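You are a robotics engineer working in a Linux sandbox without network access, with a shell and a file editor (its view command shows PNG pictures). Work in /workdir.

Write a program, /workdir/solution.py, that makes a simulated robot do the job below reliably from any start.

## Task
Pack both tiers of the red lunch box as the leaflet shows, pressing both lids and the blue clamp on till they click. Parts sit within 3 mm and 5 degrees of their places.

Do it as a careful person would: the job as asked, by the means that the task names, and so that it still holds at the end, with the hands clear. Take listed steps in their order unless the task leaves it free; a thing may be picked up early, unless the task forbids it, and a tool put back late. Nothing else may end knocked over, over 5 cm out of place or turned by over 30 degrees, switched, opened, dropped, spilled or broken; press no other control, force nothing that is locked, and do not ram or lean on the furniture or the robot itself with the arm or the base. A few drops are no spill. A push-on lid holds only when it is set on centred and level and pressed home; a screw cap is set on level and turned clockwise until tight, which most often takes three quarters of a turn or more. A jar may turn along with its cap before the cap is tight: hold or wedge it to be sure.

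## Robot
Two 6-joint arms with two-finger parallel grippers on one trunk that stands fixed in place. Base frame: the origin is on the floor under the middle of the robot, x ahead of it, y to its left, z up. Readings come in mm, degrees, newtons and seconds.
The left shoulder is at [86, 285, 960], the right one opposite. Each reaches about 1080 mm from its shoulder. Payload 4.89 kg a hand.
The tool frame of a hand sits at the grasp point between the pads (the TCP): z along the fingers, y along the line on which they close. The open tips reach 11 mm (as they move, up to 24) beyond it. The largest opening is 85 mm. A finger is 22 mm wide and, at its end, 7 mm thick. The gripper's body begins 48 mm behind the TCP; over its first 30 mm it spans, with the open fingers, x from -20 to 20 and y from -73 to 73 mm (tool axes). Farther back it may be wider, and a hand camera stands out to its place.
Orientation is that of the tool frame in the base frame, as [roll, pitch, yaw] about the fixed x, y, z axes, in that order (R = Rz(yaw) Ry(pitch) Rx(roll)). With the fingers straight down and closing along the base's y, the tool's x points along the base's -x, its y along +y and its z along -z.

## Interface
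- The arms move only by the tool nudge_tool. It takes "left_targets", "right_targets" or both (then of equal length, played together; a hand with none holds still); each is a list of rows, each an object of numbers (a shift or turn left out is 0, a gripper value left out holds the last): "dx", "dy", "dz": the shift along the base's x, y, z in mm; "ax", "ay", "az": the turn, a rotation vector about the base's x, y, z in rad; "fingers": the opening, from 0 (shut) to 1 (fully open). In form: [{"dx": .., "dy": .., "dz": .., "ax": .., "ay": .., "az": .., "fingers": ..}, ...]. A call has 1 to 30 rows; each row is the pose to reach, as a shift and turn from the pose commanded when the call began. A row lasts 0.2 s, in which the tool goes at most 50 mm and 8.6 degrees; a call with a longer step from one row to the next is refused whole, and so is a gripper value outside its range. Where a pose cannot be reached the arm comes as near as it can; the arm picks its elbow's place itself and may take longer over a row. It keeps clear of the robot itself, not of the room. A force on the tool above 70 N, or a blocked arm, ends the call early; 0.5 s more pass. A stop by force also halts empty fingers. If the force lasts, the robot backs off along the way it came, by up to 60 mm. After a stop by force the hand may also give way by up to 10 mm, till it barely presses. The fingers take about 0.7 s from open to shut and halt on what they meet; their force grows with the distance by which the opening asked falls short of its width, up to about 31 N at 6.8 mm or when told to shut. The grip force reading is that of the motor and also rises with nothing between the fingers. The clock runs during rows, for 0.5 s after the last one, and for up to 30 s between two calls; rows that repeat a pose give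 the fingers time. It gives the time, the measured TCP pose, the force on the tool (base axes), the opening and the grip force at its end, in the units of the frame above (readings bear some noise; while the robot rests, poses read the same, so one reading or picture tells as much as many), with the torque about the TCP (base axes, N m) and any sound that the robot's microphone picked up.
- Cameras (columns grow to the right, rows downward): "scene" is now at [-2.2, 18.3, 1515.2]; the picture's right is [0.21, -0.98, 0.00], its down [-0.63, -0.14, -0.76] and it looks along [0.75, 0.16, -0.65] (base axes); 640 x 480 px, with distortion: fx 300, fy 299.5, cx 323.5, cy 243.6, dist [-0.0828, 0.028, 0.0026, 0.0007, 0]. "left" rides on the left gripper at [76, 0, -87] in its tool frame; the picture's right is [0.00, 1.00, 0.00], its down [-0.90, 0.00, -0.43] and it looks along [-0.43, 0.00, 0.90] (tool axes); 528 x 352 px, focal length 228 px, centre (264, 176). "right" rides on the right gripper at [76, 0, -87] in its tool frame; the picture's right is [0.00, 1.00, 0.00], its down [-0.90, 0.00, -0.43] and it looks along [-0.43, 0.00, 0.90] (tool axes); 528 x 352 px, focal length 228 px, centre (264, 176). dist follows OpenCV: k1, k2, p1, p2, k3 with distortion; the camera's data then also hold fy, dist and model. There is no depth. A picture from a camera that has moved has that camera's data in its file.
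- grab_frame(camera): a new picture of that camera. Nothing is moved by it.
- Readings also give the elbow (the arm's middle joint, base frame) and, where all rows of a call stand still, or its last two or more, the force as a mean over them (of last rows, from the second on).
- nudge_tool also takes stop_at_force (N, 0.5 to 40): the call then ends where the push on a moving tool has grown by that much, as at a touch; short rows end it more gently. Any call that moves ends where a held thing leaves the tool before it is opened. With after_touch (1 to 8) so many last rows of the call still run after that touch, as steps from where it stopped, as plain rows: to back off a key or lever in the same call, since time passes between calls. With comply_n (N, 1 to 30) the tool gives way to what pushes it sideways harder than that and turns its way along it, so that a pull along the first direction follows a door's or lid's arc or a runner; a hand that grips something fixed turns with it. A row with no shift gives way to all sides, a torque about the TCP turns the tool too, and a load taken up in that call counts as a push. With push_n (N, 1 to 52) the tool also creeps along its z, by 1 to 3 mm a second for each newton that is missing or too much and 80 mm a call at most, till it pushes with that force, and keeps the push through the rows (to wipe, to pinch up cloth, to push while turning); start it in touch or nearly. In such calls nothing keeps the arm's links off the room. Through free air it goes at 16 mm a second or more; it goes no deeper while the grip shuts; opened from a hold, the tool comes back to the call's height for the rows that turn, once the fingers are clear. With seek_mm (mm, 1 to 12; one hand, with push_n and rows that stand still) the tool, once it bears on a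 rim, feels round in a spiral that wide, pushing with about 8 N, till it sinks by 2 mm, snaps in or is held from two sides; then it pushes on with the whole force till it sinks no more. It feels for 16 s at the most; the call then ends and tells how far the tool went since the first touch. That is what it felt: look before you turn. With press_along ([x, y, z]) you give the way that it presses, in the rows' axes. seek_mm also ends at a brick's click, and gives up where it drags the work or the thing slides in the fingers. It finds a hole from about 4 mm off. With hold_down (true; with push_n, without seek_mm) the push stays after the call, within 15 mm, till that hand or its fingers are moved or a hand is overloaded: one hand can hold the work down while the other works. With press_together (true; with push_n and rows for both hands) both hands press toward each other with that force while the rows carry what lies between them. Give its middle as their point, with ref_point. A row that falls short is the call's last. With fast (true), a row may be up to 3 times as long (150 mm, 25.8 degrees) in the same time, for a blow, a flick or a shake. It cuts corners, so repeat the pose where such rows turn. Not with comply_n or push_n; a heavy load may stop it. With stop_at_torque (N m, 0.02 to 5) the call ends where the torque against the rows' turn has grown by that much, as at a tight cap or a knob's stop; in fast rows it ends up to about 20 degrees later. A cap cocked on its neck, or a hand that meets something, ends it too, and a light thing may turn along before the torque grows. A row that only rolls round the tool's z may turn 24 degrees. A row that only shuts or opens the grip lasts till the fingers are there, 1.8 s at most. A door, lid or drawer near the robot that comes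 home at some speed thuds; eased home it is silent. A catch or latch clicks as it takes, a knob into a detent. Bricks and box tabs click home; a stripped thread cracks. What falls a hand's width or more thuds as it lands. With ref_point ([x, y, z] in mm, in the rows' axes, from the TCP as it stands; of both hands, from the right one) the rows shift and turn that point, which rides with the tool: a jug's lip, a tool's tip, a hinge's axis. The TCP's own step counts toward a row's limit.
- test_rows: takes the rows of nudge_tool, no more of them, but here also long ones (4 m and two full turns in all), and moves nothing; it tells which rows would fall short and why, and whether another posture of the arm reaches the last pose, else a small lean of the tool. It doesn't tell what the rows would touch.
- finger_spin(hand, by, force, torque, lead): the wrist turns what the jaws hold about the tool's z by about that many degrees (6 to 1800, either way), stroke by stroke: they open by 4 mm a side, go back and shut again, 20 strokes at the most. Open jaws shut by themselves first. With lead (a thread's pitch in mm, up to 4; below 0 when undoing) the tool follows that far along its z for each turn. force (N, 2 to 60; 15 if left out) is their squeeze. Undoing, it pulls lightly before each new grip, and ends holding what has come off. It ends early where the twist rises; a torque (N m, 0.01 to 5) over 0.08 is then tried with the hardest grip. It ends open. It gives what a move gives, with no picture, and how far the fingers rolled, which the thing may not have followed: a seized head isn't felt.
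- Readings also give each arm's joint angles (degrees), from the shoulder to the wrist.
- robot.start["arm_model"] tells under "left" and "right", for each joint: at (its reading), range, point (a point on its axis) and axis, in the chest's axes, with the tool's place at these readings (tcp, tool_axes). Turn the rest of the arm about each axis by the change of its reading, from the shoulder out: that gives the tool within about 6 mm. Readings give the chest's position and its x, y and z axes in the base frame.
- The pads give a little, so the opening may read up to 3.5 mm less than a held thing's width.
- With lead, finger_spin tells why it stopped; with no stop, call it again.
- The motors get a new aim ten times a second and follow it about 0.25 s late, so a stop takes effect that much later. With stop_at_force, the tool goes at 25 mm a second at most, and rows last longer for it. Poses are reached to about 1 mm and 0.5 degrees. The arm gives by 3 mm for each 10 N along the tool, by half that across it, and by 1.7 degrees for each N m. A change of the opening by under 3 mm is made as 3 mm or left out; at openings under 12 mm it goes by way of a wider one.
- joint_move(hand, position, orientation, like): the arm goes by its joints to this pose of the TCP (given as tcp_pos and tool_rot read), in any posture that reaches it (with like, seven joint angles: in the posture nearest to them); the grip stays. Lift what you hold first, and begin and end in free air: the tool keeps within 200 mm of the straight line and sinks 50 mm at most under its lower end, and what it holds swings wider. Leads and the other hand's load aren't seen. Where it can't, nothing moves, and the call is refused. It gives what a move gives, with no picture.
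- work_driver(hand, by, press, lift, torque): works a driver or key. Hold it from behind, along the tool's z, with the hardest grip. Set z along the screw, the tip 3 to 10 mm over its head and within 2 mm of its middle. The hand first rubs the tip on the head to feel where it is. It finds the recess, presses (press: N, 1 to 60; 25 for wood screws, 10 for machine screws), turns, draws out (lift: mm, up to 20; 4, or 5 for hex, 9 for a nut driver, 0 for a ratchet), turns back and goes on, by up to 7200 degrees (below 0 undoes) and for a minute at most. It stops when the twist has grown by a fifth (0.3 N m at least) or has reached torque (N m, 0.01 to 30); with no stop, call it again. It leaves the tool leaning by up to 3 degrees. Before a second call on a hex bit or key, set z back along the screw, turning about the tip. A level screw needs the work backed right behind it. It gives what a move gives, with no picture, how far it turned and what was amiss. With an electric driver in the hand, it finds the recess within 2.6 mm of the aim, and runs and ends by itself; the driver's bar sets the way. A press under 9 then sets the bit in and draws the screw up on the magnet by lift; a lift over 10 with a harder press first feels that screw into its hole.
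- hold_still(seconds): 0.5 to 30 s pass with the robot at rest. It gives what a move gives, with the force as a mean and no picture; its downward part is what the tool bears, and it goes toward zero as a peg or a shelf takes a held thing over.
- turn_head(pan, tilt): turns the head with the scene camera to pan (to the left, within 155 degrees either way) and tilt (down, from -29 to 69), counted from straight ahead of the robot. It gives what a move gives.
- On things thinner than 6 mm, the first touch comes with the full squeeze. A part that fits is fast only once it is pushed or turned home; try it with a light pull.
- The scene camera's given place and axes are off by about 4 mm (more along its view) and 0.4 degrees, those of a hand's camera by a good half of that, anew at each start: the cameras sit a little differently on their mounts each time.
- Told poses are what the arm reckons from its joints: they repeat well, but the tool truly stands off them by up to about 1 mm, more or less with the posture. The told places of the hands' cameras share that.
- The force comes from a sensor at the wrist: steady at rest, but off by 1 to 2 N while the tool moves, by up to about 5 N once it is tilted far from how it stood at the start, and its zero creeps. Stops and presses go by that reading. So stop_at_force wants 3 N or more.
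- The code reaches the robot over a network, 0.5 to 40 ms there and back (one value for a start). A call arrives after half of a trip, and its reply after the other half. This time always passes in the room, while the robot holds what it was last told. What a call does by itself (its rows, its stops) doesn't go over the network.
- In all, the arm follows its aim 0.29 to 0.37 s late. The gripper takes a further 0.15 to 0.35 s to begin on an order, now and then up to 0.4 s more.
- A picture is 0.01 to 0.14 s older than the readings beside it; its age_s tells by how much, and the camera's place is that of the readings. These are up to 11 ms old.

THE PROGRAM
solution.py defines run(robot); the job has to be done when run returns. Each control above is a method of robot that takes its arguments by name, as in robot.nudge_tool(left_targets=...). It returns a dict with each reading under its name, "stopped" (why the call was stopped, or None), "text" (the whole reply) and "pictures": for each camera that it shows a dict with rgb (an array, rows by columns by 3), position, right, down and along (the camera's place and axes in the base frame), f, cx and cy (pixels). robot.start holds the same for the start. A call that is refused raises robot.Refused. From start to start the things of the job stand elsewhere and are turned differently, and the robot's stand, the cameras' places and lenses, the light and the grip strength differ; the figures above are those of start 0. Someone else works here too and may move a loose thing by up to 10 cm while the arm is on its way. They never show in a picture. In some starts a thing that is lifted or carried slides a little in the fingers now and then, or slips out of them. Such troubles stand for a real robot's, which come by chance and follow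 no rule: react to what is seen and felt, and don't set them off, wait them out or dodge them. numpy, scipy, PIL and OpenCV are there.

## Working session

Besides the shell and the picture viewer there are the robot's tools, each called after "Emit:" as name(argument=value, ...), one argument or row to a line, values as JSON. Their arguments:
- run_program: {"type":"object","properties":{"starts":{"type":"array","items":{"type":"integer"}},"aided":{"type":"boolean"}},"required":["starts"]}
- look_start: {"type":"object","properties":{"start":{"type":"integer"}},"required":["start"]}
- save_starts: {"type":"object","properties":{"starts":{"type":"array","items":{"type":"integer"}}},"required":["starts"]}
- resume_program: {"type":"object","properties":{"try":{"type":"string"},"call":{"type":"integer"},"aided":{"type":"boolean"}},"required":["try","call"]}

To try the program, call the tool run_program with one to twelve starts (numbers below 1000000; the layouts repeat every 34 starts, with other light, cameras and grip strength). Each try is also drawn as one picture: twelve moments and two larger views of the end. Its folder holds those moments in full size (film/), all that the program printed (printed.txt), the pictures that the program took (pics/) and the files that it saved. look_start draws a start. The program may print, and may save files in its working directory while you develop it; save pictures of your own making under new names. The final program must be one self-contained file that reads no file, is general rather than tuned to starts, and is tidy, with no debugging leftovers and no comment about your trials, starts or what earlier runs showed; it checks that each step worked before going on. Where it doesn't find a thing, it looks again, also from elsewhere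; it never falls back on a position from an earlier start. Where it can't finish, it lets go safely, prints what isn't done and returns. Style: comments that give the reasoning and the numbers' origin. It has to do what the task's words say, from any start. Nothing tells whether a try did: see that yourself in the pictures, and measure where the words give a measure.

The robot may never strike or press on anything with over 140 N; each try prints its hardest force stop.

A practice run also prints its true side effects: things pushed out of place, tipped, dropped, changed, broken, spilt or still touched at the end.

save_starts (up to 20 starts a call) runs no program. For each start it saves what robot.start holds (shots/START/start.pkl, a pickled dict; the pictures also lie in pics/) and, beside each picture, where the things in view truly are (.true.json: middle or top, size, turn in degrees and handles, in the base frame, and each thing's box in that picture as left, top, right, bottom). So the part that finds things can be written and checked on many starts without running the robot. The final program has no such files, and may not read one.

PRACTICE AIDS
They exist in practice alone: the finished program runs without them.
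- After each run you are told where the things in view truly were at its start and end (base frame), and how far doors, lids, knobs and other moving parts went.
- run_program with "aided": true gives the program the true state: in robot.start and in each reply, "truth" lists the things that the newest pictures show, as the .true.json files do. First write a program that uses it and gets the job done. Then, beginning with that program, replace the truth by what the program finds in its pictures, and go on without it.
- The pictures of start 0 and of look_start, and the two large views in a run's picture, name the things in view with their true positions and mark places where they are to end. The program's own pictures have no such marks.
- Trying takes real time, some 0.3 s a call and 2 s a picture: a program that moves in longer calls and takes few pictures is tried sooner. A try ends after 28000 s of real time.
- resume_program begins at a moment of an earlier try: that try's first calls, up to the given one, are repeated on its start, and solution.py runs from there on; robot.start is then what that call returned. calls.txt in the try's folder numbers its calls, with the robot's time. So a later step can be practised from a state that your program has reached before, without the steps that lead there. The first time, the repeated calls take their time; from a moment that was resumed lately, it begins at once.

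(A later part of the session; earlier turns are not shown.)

```bash
cd /workdir; cat src/c_vision.py
```

```text
# -------------------------------------------------------------------- vision

class Camera:
    """What is learned about one hand camera during the job."""

    # How far the told mount may be off: turn (degrees), shift (mm), zoom (%).
    DOUBT = np.array([0.3, 0.3, 0.3, 2.5, 2.5, 4, 0.3])

    def __init__(self, picture, tool):
        axes = np.array([picture[key] for key in ('right', 'down', 'along')], float).T
        self.mount = inverse(tool) @ pose(picture['position'], axes)
        self.size = np.array(picture['rgb'].shape[1::-1])
        self.focal, self.centre = picture['f'], np.array([picture['cx'], picture['cy']]) - 0.5
        self.error = np.zeros(7)
        self.balance = np.ones(3, np.float32)


class View:
    """One picture, with the fingers masked out.  The camera's place is worked out from
    the tool's, so that what it measures shares the small errors of its own arm."""

    def __init__(self, rgb, camera, tool, opening):
        self.rgb, self.camera, self.tool = rgb, camera, tool
        self.size, self.centre = camera.size, camera.centre
        self.maps = {}
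        self.update()
        self.free = self.finger_mask(opening)

    def update(self):
        """Takes over the camera's present calibration."""
        told, error = self.tool @ self.camera.mount, self.camera.error
        self.axes = turn(error[:3]) @ told[:3, :3].T
        self.eye = moved(told, error[3:6])
        self.focal = self.camera.focal * (1 + error[6] / 100)

    def project(self, points):
        local = (points - self.eye) @ self.axes.T
        return local[..., :2] / np.maximum(local[..., 2:], 1) * self.focal + self.centre

    def paint(self, canvas, points, value):
        if ((points - self.eye) @ self.axes[2]).max() > 1:
            pixels = np.clip(self.project(points), -3e4, 3e4).round().astype(np.int32)
            cv2.fillConvexPoly(canvas, cv2.convexHull(pixels), value)

    def finger_mask(self, opening):
        fingers = np.zeros(self.size[::-1], np.uint8)
        for x0, x1, y0, y1, z0, z1 in hand_blocks(opening)[:7]:
            for side in (-1, 1):
                self.paint(fingers, moved(self.tool, block((x0, x1), (side * y0, side * y1), (z0, z1))), 1)
        # The border also covers the mount's error of a few mm.
        free = 1 - cv2.dilate(fingers, np.ones((11, 11)))
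        free[:2] = free[-2:] = free[:, :2] = free[:, -2:] = 0
        return free

    def ignoring(self, thing):
        """A copy in which a part in the hand is masked out too."""
        cover, other = np.zeros_like(self.free), copy.copy(self)
        for points in thing.shape.outline:
            self.paint(cover, moved(thing.pose, points), 1)
        other.free = self.free * (1 - cv2.dilate(cover, disc(15)))
        self.level = other.level        # a white part must not pass for the table
        return other

    def read(self, image, pixels):
        """The image's values at these pixels, 0 outside it."""
        flat = pixels.reshape(-1, 2).astype(np.float32)
        padded = np.vstack([flat, np.zeros((-len(flat) % 512 or 512, 2), np.float32)])
        values = cv2.remap(image, padded.reshape(-1, 512, 2), None, cv2.INTER_LINEAR)
        return values.reshape(len(padded), -1)[:len(flat)].reshape(pixels.shape[:-1] + image.shape[2:])

    def greys(self):
        """Places and colours of the roughly neutral pixels where the table may be."""
        pixels = self.project(block(np.arange(580, 1000, 5), np.arange(-560, 680, 5), [TABLE]))
        pixels = pixels[self.read(self.free, pixels) > 0]
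        colours = self.read(self.rgb, pixels).astype(float)
        grey = (np.ptp(colours, axis=1) < 0.22 * colours.max(1)) & (colours.mean(1) > 60)
        return pixels[grey], colours[grey]

    def level(self):
        """The table's brightness, as a smooth function over the picture: the exposure
        changes from picture to picture, and the lamps light the table unevenly."""
        def terms(pixels):
            u, v = np.moveaxis((pixels - self.centre) / self.centre, -1, 0)
            return np.stack([np.ones_like(u), u, v, u * u, u * v, v * v], -1)

        pixels, colours = self.greys()
        usual = 125.0
        known, brightness = terms(pixels), np.log(colours.mean(1) / usual)
        model = np.r_[np.median(np.r_[brightness, np.zeros(40)]), np.zeros(5)]
        for scale in (0.2, 0.1, 0.1, 0.07):
            weighted = known.T / (1 + ((brightness - known @ model) / scale) ** 2) ** 2
            model = np.linalg.solve(weighted @ known + 12 * np.eye(6), weighted @ brightness)
        everywhere = terms(np.indices(self.size).T) @ model
        return usual * np.exp(np.clip(everywhere, -0.45, 0.4)).astype(np.float32)[..., None]

    def balanced(self):
        return self.rgb / (self.camera.balance * self.level)

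    def contrast(self):
        """Brightness, red-green and yellow-blue.  Brightness counts less, since
        shadows have edges too; the root evens out dark and bright regions."""
        r, g, b = np.sqrt(self.balanced() + 0.1).transpose(2, 0, 1) * 260
        return np.dstack([(r + g + b) / 4.5, r - g, (r + g) / 2 - b])

    def colour(self, name):
        """How much each pixel looks like this colour, 0 to 255."""
        if name not in self.maps:
            self.maps[name] = (255 * cv2.GaussianBlur(self.classify(name).astype(np.float32), (0, 0), 0.8)
                               ).astype(np.uint8)
        return self.maps[name]

    def classify(self, name):
        smooth = cv2.GaussianBlur(self.balanced(), (0, 0), 0.7)
        hue, saturation, value = cv2.split(cv2.cvtColor(smooth, cv2.COLOR_RGB2HSV))
        hue = (hue + 60) % 360 - 60

        def within(colour):
            return np.logical_and.reduce([(low <= channel) & (channel <= high) for channel, (low, high)
                                          in zip((hue, saturation, value), COLOURS[colour])])

        def closed(mask, size):
            return cv2.morphologyEx(mask.astype(np.uint8), cv2.MORPH_CLOSE, disc(size))

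        if name in COLOURS:
            return within(name)
        if name == 'rice':
            return closed(within('white') | within('black'), 5)
        if name == 'salad':
            return closed(within('green'), 21)
        # Toast has the board's colour, but a redder crust with pale seeds on it.
        blue = smooth[..., 2]
        seeds = within('wood') & (blue - cv2.morphologyEx(blue, cv2.MORPH_OPEN, disc(7)) > 0.09)
        crust = (26 < hue) & (hue < 33.8) & (saturation > 0.47) & (saturation < 0.75) & (value > 0.8)
        crust = closed(seeds | crust, 7)
        return crust if name == 'crust' else np.maximum(crust, within('wood'))


def disc(size):
    return cv2.getStructuringElement(cv2.MORPH_ELLIPSE, (size, size))


def hidden(points, eye, things):
    """Which of the points some thing hides from the eye."""
    result = np.zeros(len(points), bool)
    if not len(points):
        return result
    points = points + 3 * unit(eye - points)     # what a thing rests on does not hide it
    middle = points.mean(0)
    spread = np.linalg.norm(points - middle, axis=1).max()
    for thing in things:
        along = np.clip((thing.middle - eye) @ (middle - eye) / length(middle - eye) ** 2, 0, 1)
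        if length(eye + along * (middle - eye) - thing.middle) > thing.shape.radius + spread:
            continue
        local = inverse(thing.pose)
        planes = np.vstack(thing.shape.planes)
        starts = np.cumsum([0] + [len(p) for p in thing.shape.planes[:-1]])
        # The solids are shrunk a little so that they do not hide their own surface.
        at_eye = planes[:, :3] @ moved(local, eye) + planes[:, 3] + 0.4
        at_point = moved(local, points) @ planes[:, :3].T + planes[:, 3] + 0.4
        slope = at_eye - at_point
        crossing = at_eye / np.where(np.abs(slope) < 1e-9, 1e-9, slope)
        enter = np.maximum.reduceat(np.where(slope >= 0, crossing, 0), starts, axis=1)
        leave = np.minimum.reduceat(np.where(slope < 0, crossing, 1), starts, axis=1)
        result |= (enter < leave).any(1)
    return result


def seen_edges(thing, view, others):
    """The thing's edge samples that show in the view: places, pixels, the edges'
    normals in the picture (outward on the outline), spacing, and which are outline."""
    edges, axes = thing.shape.edges, thing.pose[:3, :3]
    sight = unit(moved(inverse(thing.pose), view.eye) - edges[:, :3])
    facing = np.stack([(sight * edges[:, k:k + 3]).sum(1) for k in (6, 9)])
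    outline = facing[0] * facing[1] < 0
    keep = outline | ((facing.min(0) > 0.15) & (edges[:, 12] > 0))
    edges, outline = edges[keep], outline[keep]
    points = moved(thing.pose, edges[:, :3])
    pixels = view.project(points)
    keep = view.read(view.free, pixels) > 0
    keep[keep] = ~hidden(points[keep], view.eye, others + [thing] * (len(thing.shape.planes) > 1))
    edges, outline, points, pixels = edges[keep], outline[keep], points[keep], pixels[keep]
    along = view.project(points + edges[:, 3:6] @ axes.T) - pixels
    normals = unit(along)[:, ::-1] * (1, -1)
    outward = view.project(points + (edges[:, 6:9] + edges[:, 9:12]) @ axes.T) - pixels
    normals *= np.where((normals * outward).sum(1) < 0, -1, 1)[:, None]
    return points, pixels, normals, np.linalg.norm(along, axis=1), outline


def match_edges(view, colour, pixels, normals, outline, reach):
    """For each sample, how far along its normal the picture's edge is, and how clear."""
    step = 0.5 if reach < 4 else 1.0
    offsets = np.arange(-reach - 1, reach + 1.01, step)
    across = pixels[:, None] + offsets[:, None] * normals[:, None]
    aside = (normals[:, ::-1] * (1, -1))[:, None]
    profile = view.read(view.contrast, np.stack([across - aside, across, across + aside])).mean(0)
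    strength = np.linalg.norm(profile[:, 2:] - profile[:, :-2], axis=2) / (2 * step)
    if reach > 2:
        # From afar, the right edge is the one where the thing's colour ends.
        mask = view.read(view.colour(colour), across) / 255
        strength = np.minimum(strength, 15 + strength / 4)
        strength += 50 * np.maximum(mask[:, :-2] - mask[:, 2:], 0) * outline[:, None] / (2 * step)
    offsets = offsets[1:-1]
    peak = (strength[:, 1:-1] >= strength[:, :-2]) & (strength[:, 1:-1] >= strength[:, 2:])
    best = np.argmax((strength * np.exp(-(offsets / reach) ** 2))[:, 1:-1] * peak, axis=1)
    rows = np.arange(len(pixels))
    before, at, after = (strength[rows, best + k] for k in range(3))
    found = peak[rows, best]
    refined = offsets[best + 1] + found * step * (before - after) / np.minimum(2 * (before - 2 * at + after), -1e-6)
    return refined, found * np.clip((at - 2) / 8, 0, 1)


def leeway(shift, twist, axes=np.eye(3)):
    """Information matrix of a pose that may be off by so many mm and degrees along
    and about the axes."""
    matrix = np.zeros((6, 6))
    for k, doubt in ((0, shift), (3, twist)):
        matrix[k:k + 3, k:k + 3] = axes @ np.diag(np.ones(3) / np.square(doubt)) @ axes.T
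    return matrix


LOOSE = leeway(20, 20)
RESTING = leeway((30, 30, 0.03), (0.02, 0.02, 30))


def fit(things, views, priors, others=(), reaches=(7, 5, 3, 2, 1.5), camera=None):
    """Moves the things until their edges lie on those in the views, searching ever
    more narrowly (reaches, in pixels).  Each prior holds a thing near where it was.
    If the views' camera is given, its errors are found along with the poses."""
    starts = [thing.pose for thing in things]
    size = 6 * len(things) + 7
    lens = np.arange(size - 7, size)
    for reach in reaches:
        information, pull, groups = np.zeros((size, size)), np.zeros(size), []
        for i, (thing, start, prior) in enumerate(zip(things, starts, priors)):
            own = np.arange(6 * i, 6 * i + 6)
            information[np.ix_(own, own)] = prior + LOOSE
            pull[own] = prior @ np.r_[start[:3, 3] - thing.middle, turn_vector(start[:3, :3] @ thing.pose[:3, :3].T)]
            rest = [other for other in (*others, *things) if other is not thing]
            for view in views:
                points, pixels, normals, spacing, outline = seen_edges(thing, view, rest)
                if len(points) < 6:
                    continue
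                miss, clear = match_edges(view, thing.shape.colour, pixels, normals, outline, reach)
                local = (points - view.eye) @ view.axes.T
                gain = np.c_[normals, -(normals * local[:, :2]).sum(1) / local[:, 2]] * view.focal / local[:, 2:]
                world = gain @ view.axes
                slopes, columns = [world, np.radians(np.cross(points - thing.middle, world))], own
                if camera:
                    slopes += [np.radians(np.cross(local, gain)), -gain,
                               (normals * (pixels - view.centre)).sum(1, keepdims=True) / 100]
                    columns = np.r_[own, lens]
                groups.append((columns, np.hstack(slopes), miss, clear * np.minimum(spacing, 1.5)))
        information[lens, lens] = Camera.DOUBT ** -2.0
        pull[lens] = -camera.error * Camera.DOUBT ** -2.0 if camera else 0
        change = np.zeros(size)
        for scale in (reach / 2, reach / 3, reach / 4):
            matrix, vector = information.copy(), pull.copy()
            for columns, slopes, miss, weight in groups:
                robust = weight / (1 + ((miss - slopes @ change[columns]) / scale) ** 2) / max(scale, 1) ** 2
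                matrix[np.ix_(columns, columns)] += slopes.T @ (slopes * robust[:, None])
                vector[columns] += slopes.T @ (miss * robust)
            change = np.linalg.solve(matrix, vector)
        for i, thing in enumerate(things):
            step = change[6 * i:6 * i + 6]
            thing.pose = pose(thing.middle + step[:3], turn(step[3:]) @ thing.pose[:3, :3])
        if camera:
            camera.error = camera.error + change[lens]
            for view in views:
                view.update()


def seen_skin(thing, view, others, samples):
    """The skin samples' pixels, and which of them face the view and are not hidden."""
    points = moved(thing.pose, samples[:, :3])
    pixels = view.project(points)
    facing = (unit(view.eye - points) * (samples[:, 3:] @ thing.pose[:3, :3].T)).sum(1)
    keep = (facing > 0.3) & (view.read(view.free, pixels) > 0)
    keep[keep] = ~hidden(points[keep], view.eye, list(others) + [thing] * (len(thing.shape.planes) > 1))
    return pixels, keep


def in_view(thing, views, others):
    """Whether enough of the thing should show in one of the views to judge it by."""
    facing = [max((unit(view.eye - thing.middle) @ thing.pose[:3, :3] @ thing.shape.sparse[:, 3:].T > 0.3).sum(), 1)
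              for view in views]
    return any(length(view.eye - thing.middle) < 400
               and seen_skin(thing, view, others, thing.shape.sparse)[1].sum() > 0.5 * count
               for view, count in zip(views, facing))


def support(thing, views, others):
    """How well the views bear out the thing's pose, 0 to 1: the share of its edges
    that are there, times a factor for its colour."""
    edges, colours, count = 0.0, [np.zeros(1)], 5.0
    for view in views:
        points, pixels, normals, spacing, outline = seen_edges(thing, view, list(others))
        if len(points) >= 6:
            miss, clear = match_edges(view, thing.shape.colour, pixels, normals, outline, 2)
            edges += (np.sqrt(clear) / (1 + (miss / 0.8) ** 2)) @ spacing
            count += spacing.sum()
            pixels, seen = seen_skin(thing, view, others, thing.shape.sparse)
            colours.append(view.read(view.colour(thing.shape.colour), pixels[seen]) / 255)
    return edges / count * min(1.0, 0.2 + 1.4 * np.concatenate(colours).mean())


def seeds(thing, views, others):
    """How much the upper face of a roll or toast looks strewn with sesame, which is black
    on the rolls and white on the toast.  A face that is not seen gets 1.3: more than
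    a bare one, less than a strewn one."""
    roll = thing.shape is ROLL
    xs = np.r_[-19:-11:0.8, 12:20:0.8] if roll else np.arange(-21, 21.1, 0.8)
    points = moved(thing.pose, block(xs, np.arange(-6.4, 6.5, 0.8), thing.shape.half[2:]))
    total, weight = 0.065, 0.05
    for view in views:
        facing = unit(view.eye - thing.middle) @ thing.pose[:3, 2]
        pixels = view.project(points)
        seen = (view.read(view.free, pixels) > 0) & ~hidden(points, view.eye, others)
        if facing > 0.25 and seen.any():
            scale = view.focal / length(view.eye - thing.middle)
            blue = view.rgb[..., 2].astype(np.float32)
            specks = cv2.morphologyEx(blue, cv2.MORPH_BLACKHAT if roll else cv2.MORPH_TOPHAT, disc(int(4 * scale + 2) | 1))
            contrast = np.percentile(view.read(specks, pixels[seen]), 90) / np.median(view.read(view.rgb[..., 0], pixels[seen]))
            share = (facing * scale) ** 2 * seen.mean()
            total, weight = total + share * contrast / SEED_CONTRAST[roll], weight + share
    return total / weight


SEED_CONTRAST = (0.1, 0.15)
```

```bash
cd /workdir; cat src/d_table.py
```

```text
# -------------------------------------------------------- what is on the table

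TABLE = 730.0           # the table's height; each arm's readings are tied to it by a touch
CELL = 4.0              # of the maps of the table
MAP = block(np.arange(460, 1100, CELL), np.arange(-800, 840, CELL), [0]).reshape(160, -1, 3)
STOCK = ((BOX, 1), (LID, 1), (TIER, 1), (INNER_LID, 1), (CLAMP, 1), (DIVIDER, 1), (SALAD, 1), (STEW, 1),
         (OMELETTE, 2), (TOAST, 2), (ROLL, 3), (TOMATO, 2), (SAUSAGE, 2), (BROCCOLI, 2))
FOUND = 0.3             # the least support of a thing that is really there


def orientations(shape, fallen):
    """The ways in which such a part may lie, coarsely; symmetric ones only once."""
    if shape in (TOMATO, BROCCOLI):
        return [np.eye(3)]
    if shape.form == 'round':
        return [np.eye(3)] + [turn(Z * a) @ turn(X * b) for a in range(0, 360, 20) for b in (15, 30, 50, 99)]
    if shape.form == 'long':
        rolls = [0] if shape is SAUSAGE else range(0, 180, 15)
        leans = [turn(Y * b) @ turn(X * c) for b in (-30, -15, 0, 15, 30) for c in rolls] + [turn(Y * 90)]
        return [turn(Z * a) @ lean for a in range(0, 180, 12) for lean in leans]
    leans = [np.eye(3)]
    if fallen:
        leans += [turn(axis * b) for axis in (X, Y) for b in (-25, -12, 12, 25)]
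        leans += [turn(X * b) for b in (-90, 90, 180)]
    return [turn(Z * a) @ lean for a in range(0, 180, 6) for lean in leans]


def twins(shape, place):
    """The poses in which the part lies just the same."""
    return [place @ pose(axes=turn(Z * a)) for a in range(0, 360, 15 if shape.form == 'round' else 180)]


def mismatch(shape, a, b):
    """The angle between two orientations, leaving aside what looks the same."""
    if shape.form == 'round':
        return angle(a[:3, 2], b[:3, 2])
    if shape is SAUSAGE:
        return 90 - abs(90 - angle(a[:3, 0], b[:3, 0]))
    agreement = (a[:3, :3] * b[:3, :3]).sum(0)
    flips = np.array([(1, 1, 1), (-1, -1, 1), (1, -1, -1), (-1, 1, -1)])[:4 if shape.form == 'long' else 2]
    return float(np.degrees(np.arccos(np.clip(((flips @ agreement).max() - 1) / 2, -1, 1))))


def squared(axes):
    """The nearest orientation with one of the part's own axes upright."""
    k = np.argmax(np.abs(axes[2]))
    return turn_onto(axes[:, k] * np.sign(axes[2, k]), Z) @ axes


class Table:
    """The table and all things on it, as learned from pictures."""

    def __init__(self):
        self.edge = None        # points along the table's edge
        self.inside = None      # map: distance from that edge
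        self.board = None
        self.things = []

    def of(self, shape):
        return [thing for thing in self.things if thing.shape is shape]

    def without(self, *things):
        return [thing for thing in self.things if thing not in things]

    def ground(self, points):
        """The height of the table or the board under the points."""
        return TABLE + 2 * BOARD.half[2] * (self.board.covers(points) if self.board else 0 * points[..., 0])

    def floor_under(self, thing):
        """The highest level surface under a thing's middle."""
        levels = [TABLE if thing is self.board else float(self.ground(thing.middle))]
        for shape, floor in FLOORS.items():
            for other in self.of(shape):
                level = other.middle[2] - shape.half[2] + floor
                if other is not thing and other.covers(thing.middle) and level < thing.middle[2]:
                    levels.append(level)
        return max(levels)

    def room(self, things):
        """A map of the distance to these things, the board's edge and the table's."""
        taken = ((self.inside == 0) | (self.board.covers(MAP, 2) & ~self.board.covers(MAP, -2))).astype(np.uint8)
        for thing in things:
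            cells = ((thing.corners() - MAP[0, 0])[:, 1::-1] / CELL).round().astype(np.int32)
            cv2.fillConvexPoly(taken, cv2.convexHull(cells), 1)
        return ndimage.distance_transform_edt(1 - taken) * CELL

    def space(self, thing, place, ignored=()):
        """The space around a thing when it is in this pose."""
        others = self.without(thing, *ignored)
        there = Thing(thing.shape, place)
        rim = max([other.corners()[:, 2].max() for other in others
                   if other.shape.form == 'flat' and other.shape is not LEAFLET and other.covers(there.middle)] + [TABLE])
        return Space(self, others, there.corners()[:, 2].min(), rim)

    # ---- searching

    def evidence(self, view, shape, others):
        """Per pixel, how much it looks like the shape and whether it counts at all:
        known things of a similar colour say nothing about what is behind them."""
        value = view.colour(shape.colour)
        alike = {shape.colour}.union(*[group for group in LOOK_ALIKES if shape.colour in group])
        label = np.full_like(value, 2)
        view.paint(label, self.edge, 0)
        for other in sorted(others, key=lambda thing: thing.corners()[:, 2].min()):
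            known = other.shape is LEAFLET or other.shape.colour in alike or shape is BOARD
            for points in other.shape.outline:
                view.paint(label, moved(other.pose, points), 2 if known else int(other.shape is BOARD))
        label = cv2.dilate(label, disc(3))
        if shape is TOAST:
            value = np.where(label == 1, np.maximum(view.colour('crust'), value // 4), value)
        weight = view.free * (label < 2)
        return np.dstack([value / np.float32(255) * weight, weight]).astype(np.float32)

    @staticmethod
    def votes(points, views, images):
        """The share of views in which each point has the colour; near views count more."""
        total = 0
        for view, image in zip(views, images):
            nearness = 300 ** 2 / ((points - view.eye) ** 2).sum(-1, keepdims=True)
            total = total + view.read(image, view.project(points)) * nearness
        return total[..., 0] / (total[..., 1] + 0.15)

    def candidates(self, shape, views, images, near, radius, level=None):
        """Spots on the table where there is a patch of the shape's colour and size."""
        allowed = (self.inside > 0) & (np.linalg.norm(MAP[..., :2] - near[:2], axis=2) < radius + shape.radius)
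        points = MAP[allowed]
        points[:, 2] = (self.ground(points) if level is None else level) + np.percentile(shape.skin[:, 2], 70) + shape.half[2]
        votes = np.zeros(allowed.shape)
        votes[allowed] = self.votes(points, views, images)
        size = np.sqrt(shape.half[0] * shape.half[1]) / CELL
        inner, outer = (ndimage.gaussian_filter(votes, k * size) / (ndimage.gaussian_filter(1.0 * allowed, k * size) + 0.01)
                        for k in (0.5, 1.3))
        votes = inner - outer
        peaks = (votes == ndimage.maximum_filter(votes, int(2.2 * shape.half[:2].mean() / CELL) | 1))
        peaks &= (votes > max(0.02, 0.3 * votes.max())) & allowed
        spots = MAP[peaks][np.argsort(-votes[peaks])]
        spots[:, 2] = (self.ground(spots) if level is None else level) + shape.half[2]
        return spots

    def rough_poses(self, shape, views, images, spot, fallen):
        """The poses near a spot that best keep the shape within its colour in all views."""
        cell = float(np.clip(shape.radius / 22, 1.5, 4))
        span = np.array([1.3 * shape.radius + 12] * 2 + [shape.radius + 12 if fallen else shape.half[2] + 16])
        count = (2 * span / cell).astype(int)
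        grid = self.votes(np.indices(count).transpose(1, 2, 3, 0) * cell + spot - span, views, images)
        axes = np.array(orientations(shape, fallen))
        points = shape.sparse[:60 if len(axes) > 400 else 150, :3] @ axes.transpose(0, 2, 1)
        places = np.tile(spot, (len(axes), 1))
        steps = block((-1, 0, 1), (-1, 0, 1), (-1, 0, 1) if fallen else (0,))
        for stride in (4, 4, 2, 2, 1):
            trials = places[:, None] + steps * stride * cell
            cloud = trials[:, :, None] + points[:, None]
            sunk = (self.ground(cloud) - cloud[..., 2]).max(-1)
            lift = np.maximum(sunk, 0) if fallen else sunk
            cloud[..., 2] += lift[..., None]
            trials[..., 2] += lift
            index = np.clip(((cloud - spot + span) / cell + 0.5).astype(int), 0, count - 1)
            merit = ndimage.gaussian_filter(grid, stride / 3)[index[..., 0], index[..., 1], index[..., 2]].mean(-1)
            places, merit = trials[np.arange(len(axes)), merit.argmax(1)], merit.max(1)
            keep = np.argsort(-merit)[:max(90, 2 * len(axes) // 3)]
            axes, points, places = axes[keep], points[keep], places[keep]
        poses = []
        for candidate in sorted(map(pose, places, axes), key=lambda place: -self.overlap(shape, place, views, images)):
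            if len(poses) < 5 and all(mismatch(shape, candidate, other) > 20 for other in poses):
                poses.append(candidate)
        return poses

    @staticmethod
    def overlap(shape, place, views, images):
        """The pixels of its colour that a shape would cover, less the other ones."""
        total = 0.0
        for view, image in zip(views, images):
            cover = np.zeros(image.shape[:2], np.uint8)
            for points in shape.outline:
                view.paint(cover, moved(place, points), 1)
            x, y, wide, high = cv2.boundingRect(cover)
            window = np.s_[y:y + high, x:x + wide]
            total += image[window][cover[window] > 0].sum(0) @ (2.5, -1)
        return total

    def settled(self, thing):
        """The nearest pose in which the thing lies flat on what is under it."""
        axes = np.eye(3) if thing.shape.form == 'round' else squared(thing.pose[:3, :3])
        depth = (thing.shape.corners @ axes[2]).min()
        return pose(np.r_[thing.middle[:2], self.floor_under(thing) - depth], axes)

    def may_lean(self, thing, others):
        """Whether the thing is close enough to another, or to the board's edge, to lean on it."""
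        cloud = thing.cloud()
        near = [other.cloud() for other in others if other is not self.board and not other.packed
                and length(other.middle - thing.middle) < other.shape.radius + thing.shape.radius + 3]
        return (any(cKDTree(points).query(cloud)[0].min() < 3 for points in near)
                or bool((self.board.covers(cloud, 3) & ~self.board.covers(cloud, -3)).any()))

    def refine(self, thing, views, others, starts):
        """Fits the thing from each of the poses and keeps the best.  Lying flat is
        likelier than leaning, and can be measured better, so it gets a bonus: a
        large one where there is nothing to lean on."""
        def attempt(start, prior, reaches):
            thing.pose = start
            if prior is RESTING:
                thing.pose = self.settled(thing)
            fit([thing], views, [prior], others, reaches)
            sunk = (self.ground(thing.cloud()) - thing.cloud()[:, 2]).max()
            score = support(thing, views, others)
            bonus = 1 if prior is not RESTING else 1.08 if self.may_lean(thing, others) else 1.4
            return score * bonus / (1 + max(sunk - 1.5, 0) / 8), score, thing.pose

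        def best(results):
            _, thing.score, thing.pose = max(results, key=lambda result: result[0])

        top = thing.pose[:3, 2]
        best([attempt(start, leeway(6, 12), (6, 4, 3, 2, 1.5)) for start in starts])
        best([attempt(start, prior, (4, 3, 2, 1.5))
              for start in self.right_side_up(thing, views, others, top) for prior in (leeway(4, 8), RESTING)])

    def right_side_up(self, thing, views, others, top):
        """The outline does not tell which side of a food is its top.  These are its
        poses with z through the top; `top` is what was believed so far."""
        if thing.shape is TOMATO:
            return [pose(thing.middle)]
        if thing.shape.form != 'long':
            return [thing.pose]
        if thing.shape is SAUSAGE:
            return [pose(thing.middle, turn(Z * heading(thing.pose[:3, 0])) @ turn(Y * (angle(thing.pose[:3, 0], Z) - 90)))]
        sides = [thing.pose @ pose(axes=turn(X * a)) for a in (0, 90, 180, 270)]
        if thing.packed:
            return [max(sides, key=lambda side: side[:3, 2] @ top)]
        if thing.shape is OMELETTE:
            # Top and bottom look alike; one that fell off the board points away from it.
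            likely = Z + 0.3 * unit(thing.middle - self.board.middle)
            return [max(sides[k::2], key=lambda side: side[:3, 2] @ likely) for k in (0, 1)]
        return [max(sides, key=lambda side: seeds(Thing(thing.shape, side), views, others) + 0.05 * side[:3, 2] @ top)]

    def search(self, shape, views, others, count=1, near=np.zeros(3), radius=1e4, fallen=False, level=None):
        """Up to `count` things of this shape within a radius, the surest first."""
        images = [self.evidence(view, shape, others) for view in views]
        found = []
        for spot in self.candidates(shape, views, images, near, radius, level)[:count + 2]:
            best = sorted((k for k, view in enumerate(views) if view.read(view.free, view.project(spot)) > 0),
                          key=lambda k: length(views[k].eye - spot))[:6]
            if not best:
                continue
            close = [views[k] for k in best]
            starts = self.rough_poses(shape, close, [images[k] for k in best], spot, fallen or shape.form != 'flat')
            thing = Thing(shape, starts[0])
            self.refine(thing, close, others, starts)
            found.append(thing)
            if sum(thing.score > 0.6 for thing in found) >= count:
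                break
        kept = []
        for thing in sorted(found, key=lambda thing: -thing.score):
            if thing.score > FOUND and all(length(thing.middle - other.middle) > 1.5 * shape.half.min() + 3
                                           for other in kept + others if other.shape.form == shape.form):
                kept.append(thing)
        return kept[:count]

    # ---- keeping track

    def shift(self, thing, place):
        """Notes a thing's new pose.  What is packed goes along with the box's parts."""
        motion = place @ inverse(thing.pose)
        for other in self.things:
            if other is thing or (other.packed and thing.packed and thing.shape in (*FLOORS, LID)):
                other.pose = motion @ other.pose

    def follow(self, base, views):
        """Measures a part of the box again; returns whether it is still about where it was."""
        again, others = Thing(base.shape, base.pose), self.without(base)
        fit([again], views, [RESTING], others, (9, 6, 4, 3, 2, 1.5))
        base.score = support(again, views, others)
        if base.score > FOUND:
            self.shift(base, again.pose)
        return base.score > FOUND

    def locate(self, thing, views, radius):
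        """Finds a thing again within a radius of where it was; returns whether it did."""
        others, again = self.without(thing), copy.copy(thing)
        self.refine(again, views, others, [thing.pose])
        again.score += 0.02
        found = [] if thing.packed and again.score > 0.45 else self.search(
            thing.shape, views, others, 1, thing.middle, radius, again.score < 0.45,
            self.floor_under(thing) if thing.packed else None)
        best = max([again] + found, key=lambda other: other.score)
        if best.score > FOUND:
            thing.score = best.score
            self.shift(thing, max(twins(thing.shape, best.pose), key=lambda twin: twin[:3, 0] @ thing.pose[:3, 0]))
        return best.score > FOUND

    def notice(self, views, subject):
        """Checks that the other things in view are still where they were."""
        if subject.packed and subject.shape is not BOX:
            self.follow(max((thing for thing in self.without(subject) if thing.packed and thing.shape in FLOORS),
                            key=lambda thing: thing.middle[2]), views)
        for thing in self.without(subject)[2:]:
            others = self.without(thing)
            if not thing.packed and in_view(thing, views, others) and support(thing, views, others) < 0.15:
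                self.locate(thing, views, 120)

    # ---- the first survey

    def patch(self, colour, views, height, allowed):
        """The largest patch of a colour on a level plane, as a rectangle on the map."""
        images = [np.dstack([view.colour(colour) / 255 * view.free, view.free]).astype(np.float32) for view in views]
        mask = (self.votes(MAP + Z * height, views, images) > 0.55) & allowed
        labels, count = ndimage.label(ndimage.binary_opening(ndimage.binary_fill_holes(mask), disc(15)))
        if not count:
            raise Trouble(f'nothing of the colour "{colour}" is in view')
        return labels == 1 + np.argmax(np.bincount(labels.ravel())[1:])

    def find_furniture(self, views):
        """Finds the table's edges, the board and the leaflet."""
        top = np.zeros(MAP.shape[:2], np.uint8)
        bare = np.argwhere(self.patch('table', views, TABLE, True))
        cv2.fillConvexPoly(top, cv2.convexHull(bare[:, ::-1].astype(np.int32)), 1)
        self.inside = ndimage.distance_transform_edt(np.pad(top, 1))[1:-1, 1:-1] * CELL
        self.edge = MAP[self.inside == CELL] + Z * TABLE

        wood = MAP[self.patch('wood', views, TABLE + 12, self.inside > 8)]
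        middle, _, yaw = cv2.minAreaRect(wood[:, :2].astype(np.float32))
        self.board = self.best_resting(BOARD, views, [pose((*middle, TABLE + 6), turn(Z * (yaw + a)))
                                                      for a in (0, 90)])

        # The leaflet stands at the back and faces the robot: try all places there.
        white = [np.dstack([(view.colour('white') / 255 - view.colour('table') / 255) * view.free, view.free])
                 .astype(np.float32) for view in views]
        sheet = block(np.linspace(-200, 200, 17), [0], (-143, -135, -156, -164)) @ turn(X * 30)
        signs = np.tile((1, 1, -1, -1), 17)     # white above its lower edge, table below
        starts = [pose((x, y, TABLE + LEAFLET.half[2]), turn(Z * (yaw - 90)))
                  for x in range(980, 1200, 8) for y in range(-300, 301, 12) for yaw in (-8, -4, 0, 4, 8)]
        merit = self.votes(np.array([moved(start, sheet) for start in starts]), views, white) @ signs
        self.things = [self.board, self.best_resting(LEAFLET, views, [starts[np.argmax(merit)]])]

    @staticmethod
    def best_resting(shape, views, starts):
        things = [Thing(shape, start) for start in starts]
        for thing in things:
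            fit([thing], views, [RESTING], reaches=(12, 8, 5, 3, 2))
            thing.score = support(thing, views, [])
        return max(things, key=lambda thing: thing.score)

    def find_stock(self, views, stock=STOCK):
        """Looks for the parts that are still missing; returns the names of those not found."""
        missing = []
        for shape, count in stock:
            for fallen in (False, True) if shape.form == 'flat' else (True,):
                if len(self.of(shape)) < count:
                    self.things += self.search(shape, views, self.things, count - len(self.of(shape)), fallen=fallen)
            missing += [shape.name] * (count - len(self.of(shape)))
        return missing

    def face_box(self, views):
        """Turns the box's x toward the end that has the pale ribs for the divider."""
        box = self.of(BOX)[0]

        def paleness(place):
            points = moved(place, block((17.5, 34.2), (-46.5, 46.5), np.arange(-12, 13, 2)))
            colours = []
            for view in views:
                pixels = view.project(points)
                seen = (view.read(view.free, pixels) > 0) & ~hidden(points, view.eye, self.things)
                colours.append(view.read(view.rgb, pixels[seen]))
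            red, green, _ = np.vstack(colours).T
            return np.mean(green / np.maximum(red, 20))

        box.pose = max(twins(BOX, box.pose), key=paleness)

    def calibrate(self, all_views):
        """Finds each camera's mounting errors from all the things in its views together."""
        for camera in dict.fromkeys(view.camera for view in all_views):
            views = [view for view in all_views if view.camera is camera]
            things = [thing for thing in self.things if thing.shape is not LEAFLET
                      and sum(view.read(view.free, view.project(thing.middle)) for view in views) > 1]
            priors = []
            for thing in things:
                flat = self.settled(thing)
                resting = mismatch(thing.shape, flat, thing.pose) < 0.5
                thing.pose = flat if resting else thing.pose
                priors.append(RESTING if resting else leeway(4, 6))
            fit(things, views, priors, self.without(*things), (4, 3, 2, 1.5), camera)

    def take_stock(self, views):
        """Finds everything.  The big parts first serve to calibrate the cameras,
        which the search for the small ones needs."""
        self.find_furniture(views)
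        self.find_stock(views, STOCK[:4])
        self.calibrate(views)
        self.things = self.things[:2]
        missing = self.find_stock(views)
        self.calibrate(views)
        return missing


# The heights of the floors over the bottoms of these parts.
FLOORS = {BOX: 4.0, INNER_LID: 2.5, TIER: 9.5}
```

```bash
cd /workdir/dev; cat hooks.py build.py ed.py ev.py data.py shapefit.py e2.py; cat exp6.py
```

```text
# ======================= development hooks (not part of the final program)
import pickle, time, traceback
np.set_printoptions(suppress=True, precision=1, linewidth=200)
_NAME = {'lunch box': BOX, 'box divider': DIVIDER, 'side dish tier': TIER, 'rice roll': ROLL, 'sesame toast finger': TOAST, 'salad cup': SALAD, 'stew cup': STEW, 'omelette slice': OMELETTE, 'small sausage': SAUSAGE, 'cherry tomato': TOMATO, 'broccoli floret': BROCCOLI}
_S = dict(truth=[], calls=0, pics=0, t=0, events=[], job=None, seen={}, verbose=False, last=None)


class _Robot:
    def __init__(self, robot):
        self._r = robot; self.start = robot.start; self.Refused = robot.Refused

    def __getattr__(self, name):
        f = getattr(self._r, name)

        def call(**kw):
            rep = f(**kw); _S['calls'] += 1; _S['last'] = rep
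            if name == 'grab_frame':
                _S['pics'] += 1; _S['truth'] = rep.get('truth') or []
            _S['t'] = rep.get('time_s', _S['t'])
            if rep.get('heard') or (rep.get('stopped') and 'as much as was asked' not in rep['stopped']):
                log('   !', rep.get('heard'), (rep.get('stopped') or '')[:200])
            return rep
        return call


def log(*a):
    with open('log.txt', 'a') as f:
        _print(f"[{_S['calls']}]", *a, file=f)


import builtins
_print = builtins.print


def print(*a):
    log('>>', *a)


def _true(thing):
    c = [t for t in _S['truth'] if _NAME.get(t['name']) is thing.shape]
    return min(c, key=lambda t: length(thing.middle - t['centre'])) if c else None


def _err(thing):
    t = _true(thing)
    if not t:
        return '(no truth)'
    sh = thing.shape
    y = t['yaw'] + (90 if sh in (ROLL, TOAST, DIVIDER) else 0)
    dy = (heading(thing.pose[:3, 0]) - y + 90) % 180 - 90 if sh.form != 'round' else 0
    return f"err {thing.middle - t['centre']} yaw {dy:.1f} tilt {thing.tilt:.0f}/{t['tilt']}"


def _event(kind, thing, views, **more):
    job = _S['job']
    _S['events'].append(dict(kind=kind, call=_S['calls'], subject=job.table.things.index(thing) if thing in job.table.things else None,
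        things=[(t.shape.name, t.pose, t.packed) for t in job.table.things], truth=_S['truth'],
        views=[(v.number, v.side, v.tool, v.opening) for v in views], **more))


def _wrap(cls, name):
    def deco(g):
        f = getattr(cls, name)
        static = isinstance(cls.__dict__[name], staticmethod)
        h = lambda *a, **k: g(f, *a, **k)
        setattr(cls, name, staticmethod(h) if static else h)
    return deco


@_wrap(Arm, 'look')
def _(f, arm):
    v = f(arm); v.number, v.side, v.opening = _S['calls'], arm.side, arm.opening
    _S['view'] = v
    return v


@_wrap(Job, 'take_stock')
def _(f, job):
    _S['job'] = job; f(job)
    log('stock', ' '.join(f'{t.shape.name[:3]}{t.score:.2f}' for t in job.table.things), 'bias', [round(a.bias, 2) for a in job.arms], [a.camera.error for a in job.arms])


@_wrap(Table, 'locate')
def _(f, table, thing, views, radius):
    _event('locate', thing, views, radius=radius); before = thing.pose
    r = f(table, thing, views, radius)
    s = ''
    if thing.shape in (ROLL, TOAST):
        s = np.array([seeds(Thing(thing.shape, thing.pose @ pose(axes=turn(X * a))), views, table.without(thing)) for a in (0, 90, 180, 270)])
    log(f'  locate {thing.shape.name} r{radius} {r} at {thing.middle} s{thing.score:.2f} moved {length(thing.middle - before[:3, 3]):.1f}', _err(thing), s)
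    return r


@_wrap(Table, 'follow')
def _(f, table, base, views):
    _event('follow', base, views); before = base.pose
    r = f(table, base, views)
    log(f'  follow {base.shape.name} s{base.score:.2f} moved {base.middle - before[:3, 3]} {heading(base.pose[:3, 0]) - heading(before[:3, 0]):.2f}', _err(base))
    return r


@_wrap(Job, 'carry')
def _(f, job, thing, move, place=None):
    if move:
        a, b = move.start @ move.grip.tool, move.goal @ move.grip.tool
        log(f'MOVE {thing.shape.name} {move.arm.side} -> {"place" if place else move.goal[:3, 3]} c{move.cost:.1f} g{move.grip.cost:.1f} w{move.grip.width:.0f} lean {angle(a[:3, 2], -Z):.0f}>{angle(b[:3, 2], -Z):.0f} tilt {thing.tilt:.0f}>{angle(move.goal[:3, 2], Z):.0f}')
    return f(job, thing, move, place)


@_wrap(Job, 'take')
def _(f, job, thing, move):
    f(job, thing, move); arm = move.arm
    log(f'  took: opening {arm.opening} grip {_S["last"][arm.side + "_grasp_force"]} F {arm.force}')


@_wrap(Job, 'measure_load')
def _(f, job, arm):
    before, thing = arm.hold, arm.load
    try:
        return f(job, arm)
    finally:
        now = thing.pose; thing.pose = arm.tool @ before; _event('load', thing, [_S['view']]); thing.pose = now
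        log(f'  in hand s{thing.score:.2f} shift {arm.hold[:3, 3] - before[:3, 3]} turn {turn_vector(arm.hold[:3, :3] @ before[:3, :3].T)} opening {arm.opening}', _err(thing))


@_wrap(Job, 'feel')
def _(f, arm, above, step):
    F, T = arm.force, arm.torque
    r = f(arm, above, step)
    log(f'  feel above {above:.1f} F {F}>{arm.force} T {T * 100}>{arm.torque * 100} -> {arm.load.pose[:3, :3].T @ r[:3, 3]}')
    return r


@_wrap(Job, 'seat')
def _(f, job, arm, tool, place):
    try:
        f(job, arm, tool, place)
    finally:
        log(f'  seated at {place.pose(job.base_of(place))[:3, :3].T @ (arm.tool[:3, 3] - tool[:3, 3])} F {arm.force}')


@_wrap(Job, 'let_go')
def _(f, job, arm, opening, lift):
    log(f'  let go at bottom {arm.load.corners()[:, 2].min() - TABLE if arm.load else 0:.1f} F {arm.force} opening {arm.opening}>{opening:.1f}')
    f(job, arm, opening, lift)


@_wrap(Job, 'misplaced')
def _(f, job, place, allowed):
    r = f(job, place, allowed); thing = place.thing; base = job.base_of(place); goal = place.pose(base)
    t, b = _true(thing), _true(base); s = ''
    if t and b:
        a = min((b['yaw'], b['yaw'] + 180), key=lambda a: -turn(Z * a)[:, 0] @ base.pose[:3, 0])
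        s = f"TRUE {turn(Z * -a) @ (np.array(t['centre']) - b['centre']) * (1, 1, 0) - place.local[:3, 3]} tilt {t['tilt']}"
    if r or not place.done:
        log(f'  check {thing.shape.name} {"OFF" if r else "ok"} {base.pose[:3, :3].T @ (thing.middle - goal[:3, 3])} turn {mismatch(thing.shape, thing.pose, goal):.1f}', s)
    return r


_run = run


def run(robot):
    t0 = time.time()
    try:
        _run(_Robot(robot))
    except Exception:
        _print(traceback.format_exc()); print(traceback.format_exc())
    job = _S['job']
    if job:
        pickle.dump(dict(events=_S['events'], inside=job.table.inside, edge=job.table.edge,
                         cameras={a.side: a.camera.__dict__ for a in job.arms}), open('events.pkl', 'wb'))
    _print(open('log.txt').read().splitlines()[-1][:200])
    log('END', _S['t'], 'pics', _S['pics'], 'real', round(time.time() - t0), 'cpu', round(time.process_time()))
import sys,glob
src=''.join(open(f).read() for f in sorted(glob.glob('/workdir/src/*.py')))
for extra in sys.argv[1:]:
    src+=open(f'/workdir/dev/{extra}.py').read()
compile(src,'solution.py','exec'); open('/workdir/solution.py','w').write(src); print(len(src.splitlines()),'lines')
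def sub(f,a,b):
    f='/workdir/src/'+f if '/' not in f else f
    s=open(f).read(); assert s.count(a)==1,(f,a,s.count(a)); open(f,'w').write(s.replace(a,b))
from data import *
np.set_printoptions(suppress=True, precision=2, linewidth=200)
SH={s.name:s for s in vars(sol).values() if isinstance(s,Shape)}
NAME = {'lunch box': BOX, 'box divider': DIVIDER, 'side dish tier': TIER, 'rice roll': ROLL, 'sesame toast finger': TOAST, 'salad cup': SALAD, 'stew cup': STEW, 'omelette slice': OMELETTE, 'small sausage': SAUSAGE, 'cherry tomato': TOMATO, 'broccoli floret': BROCCOLI}
class Run:
    def __init__(s,name):
        s.dir=f'/workdir/runs/{name}'; s.name=name; s.d=pickle.load(open(s.dir+'/events.pkl','rb')); s.cams={}
        for k,v in s.d['cameras'].items():
            c=Camera.__new__(Camera); c.__dict__.update(v); s.cams[k]=c
        s.events=s.d['events']
        files=sorted((f for f in glob.glob(s.dir+'/pics/*.png') if not os.path.basename(f).startswith('000')),key=lambda f:int(os.path.basename(f).split('_')[0]))
        grabs=[int(l.split()[0]) for l in open(s.dir+'/calls.txt') if 'grab_frame' in l]
        s.files=dict(zip(grabs[::-1],files[::-1]))
    def view(s,n,side,tool,op):
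        v=View(cv2.imread(s.files[n])[:,:,::-1].copy(),s.cams[side],tool,op); v.number=n; return v
    def load(s,e):
        T=Table(); T.inside=s.d['inside']; T.edge=s.d['edge']
        for n,p,k in e['things']:
            t=Thing(SH[n],p); t.packed=k; T.things.append(t)
        T.board=T.things[0]
        return T,(T.things[e['subject']] if e['subject'] is not None else None),[s.view(*v) for v in e['views']]
    def select(s,kind,name=None):
        return [e for e in s.events if e['kind']==kind and e['subject'] is not None and name in (None,e['things'][e['subject']][0])]
def true(e,thing):
    c=[t for t in e['truth'] if NAME.get(t['name']) is thing.shape]
    return min(c,key=lambda t:length(thing.middle-t['centre'])) if c else None
def runs(*pats):
    return [Run(os.path.basename(d)) for p in pats for d in sorted(glob.glob(f'/workdir/runs/{p}*')) if os.path.exists(d+'/events.pkl')]
import sys,pickle,glob,time,cv2,numpy as np
import os
src=''.join(open(f).read() for f in sorted(glob.glob('/workdir/src/*.py')))
if not os.path.exists("/workdir/dev/sol.py") or open("/workdir/dev/sol.py").read()!=src: open("/workdir/dev/sol.py","w").write(src)
from sol import *
import sol
def mkview(f,cam):
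    p=pickle.load(open(f,'rb')); v=View(p['rgb'],cam,pose(p['tcp'],p['R']),p['w']); v.picture=p; v.name=os.path.basename(f)[:-4]; return v
def mkcam(f):
    p=pickle.load(open(f,'rb')); return Camera(p,pose(p['tcp'],p['R']))
def survey(s):
    cams={k:mkcam(f'/workdir/runs/008_start{s}/sv_{k}_0.pkl') for k in ('left','right')}; vs=[]
    for k in cams:
        l=[mkview(f'/workdir/runs/008_start{s}/sv_{k}_{i}.pkl',cams[k]) for i in range(10)]
        g=np.vstack([v.greys()[1] for v in l]); cams[k].balance=np.median(g/g.mean(1,keepdims=True),0).astype(np.float32); vs+=l
    return cams,vs,pickle.load(open(f'/workdir/runs/008_start{s}/scene.pkl','rb'))['truth']
def draw(v,things,S=2,others=None):
    im=cv2.resize((255*(v.rgb/255.)**.75).astype(np.uint8),None,fx=S,fy=S,interpolation=cv2.INTER_CUBIC)
    for t in things:
        for u in seen_edges(t,v,[o for o in (things if others is None else others) if o is not t])[1]:
            cv2.circle(im,tuple((((u+.5)*S-.5)*16).astype(int)),10,(0,255,255),-1,cv2.LINE_AA,4)
    return im
def crop(v,t,things,size=200,margin=1.25):
    c=v.project(t.middle); h=t.shape.radius*margin*v.focal/((t.middle-v.eye)@v.axes[2])+3; S=size/2/h
    A=np.array([[S,0,size/2-c[0]*S],[0,S,size/2-c[1]*S]]); im=cv2.warpAffine((255*(v.rgb/255.)**.75).astype(np.uint8),A,(size,size),flags=cv2.INTER_CUBIC)
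    for u in seen_edges(t,v,[o for o in things if o is not t])[1]: cv2.circle(im,tuple(((u*S+A[:,2])*16).astype(int)),10,(0,255,255),-1,cv2.LINE_AA,4)
    return im
def sheet(ims,cols,out='/workdir/tmp/a.png'):
    ims=list(ims)
    while len(ims)%cols: ims.append(ims[0]*0)
    cv2.imwrite(out,np.vstack([np.hstack(ims[i:i+cols]) for i in range(0,len(ims),cols)])[:,:,::-1])
from ev import *
from scipy.optimize import minimize
def shapefit(make,x0,steps,cases,rounds=3):
    # cases: (table, thing, views); coordinate search on the mean squared edge miss
    x=np.array(x0,float)
    def score(x):
        sh=make(*x); tot=0;n=0
        for T,t,vs in cases:
            u=Thing(sh,t.pose.copy()); u.pose[2,3]+=sh.half[2]-t.shape.half[2]
            for v in vs:
                p,px,nr,sp,ol=seen_edges(u,v,T.without(t))
                if len(p)<6: continue
                m,c=match_edges(v,sh.colour,px,nr,ol,2)
                tot+=(np.sqrt(c)/(1+(m/.5)**2))@sp; n+=sp.sum()
        return tot/n
    for r in range(rounds):
        best=score(x)
        for k in range(len(x)):
            for s in (1,-1):
                while True:
                    y=x.copy(); y[k]+=s*steps[k]/(1+r); sc=score(y)
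                    if sc<=best: break
                    x,best=y,sc
        print(x,best,flush=True)
        sh=make(*x)
        for T,t,vs in cases:
            t.pose=shifted(t.pose,Z*(sh.half[2]-t.shape.half[2])); t.shape=sh; fit([t],vs,[RESTING],T.without(t),(2,1.5))
    return x
from shapefit import *
cases=[]
for r in runs('012'):
    n=0
    for e in r.select('locate','rice roll'):
        if e['radius']!=15 or e['things'][e['subject']][2]: continue
        T,t,vs=r.load(e); tr=true(e,t)
        if not tr or tr['tilt']>0 or n>3 or length(t.middle-tr['centre'])>5: continue
        t.pose=pose(tr['centre'],turn(Z*(tr['yaw']+90)));t.pose=T.settled(t); fit([t],vs,[RESTING],T.without(t),(4,3,2,1.5)); cases.append((T,t,vs)); n+=1
print(len(cases))
def oval(x,w,h,n,zc):
    a=np.linspace(0,2*np.pi,24,endpoint=False); f=lambda v:np.sign(v)*np.abs(v)**(2/n)
    return np.c_[np.full(24,x),w*f(np.cos(a)),zc+h*f(np.sin(a))]
def make(w,h,n,x1,x2,k,band):
    return Shape('rice roll','rice',[np.vstack([oval(s*x,w-d,h-d,n,h) for s in (-1,1) for x,d in ((x1,0),(x2,k))])],lines=[(oval(s*band,w,h,n,h),None) for s in (-1,1)],form='long')
shapefit(make,[16,15,2.8,21.2,26,3.9,9],[.3,.3,.2,.6,.3,.6,.2],cases)
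PLAN = ((OMELETTE, (2.5, 3.5)), (ROLL, (3, 4.2, 10)), (TOMATO, (1.4, 4)), (TOAST, (1.2, 3.2)))


def _pack(job):
    job.take_stock(); T = job.table
    for shape, gives in PLAN:
      for thing, give in zip(sorted(T.of(shape), key=lambda t: t.middle[1]), gives):
       try:
        job.inspect(thing)
        move = best_move(job.arms, thing, [(thing.pose, 0)], T.space(thing, thing.pose), T.space(thing, thing.pose)); arm, grip = job.use(move.arm), move.grip
        tool = move.start @ grip.tool; w = grip.width; R = arm.robot; S = arm.side
        arm.set_fingers(w + 8); arm.travel(tool @ pose(Z * -35)); arm.go(tool, 5, stop_at_force=6)
        out = []
        for k in range(12):
            arm.play([arm.aim], w + 7); t0 = _S['t']; n = 0
            while n < 6:
                arm.play([arm.aim] * 10, w - give)
                if not _S['last']['stopped']: break
                n += 1
            out.append(f"{arm.opening - w + give:+.1f}/{_S['last'][S + '_grasp_force']}{'!' * n}")
        log('GRIP', shape.name, S, w, give, ' '.join(out))
        up = shifted(tool, Z * 60)
        try:
            arm.rise(60); arm.go(shifted(up, X * -60), 40); arm.go(up, 40)
        except Mishap: pass
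        before = thing.pose; thing.pose = arm.tool @ inverse(grip.tool); arm.look(); log('    lifted', arm.opening, _err(thing)); thing.pose = before
        arm.go(tool); arm.set_fingers(w + 10); arm.rise(40)
       except Exception as e: print(repr(e)); arm.set_fingers(w + 10); arm.rise(40)
Job.pack = _pack
```

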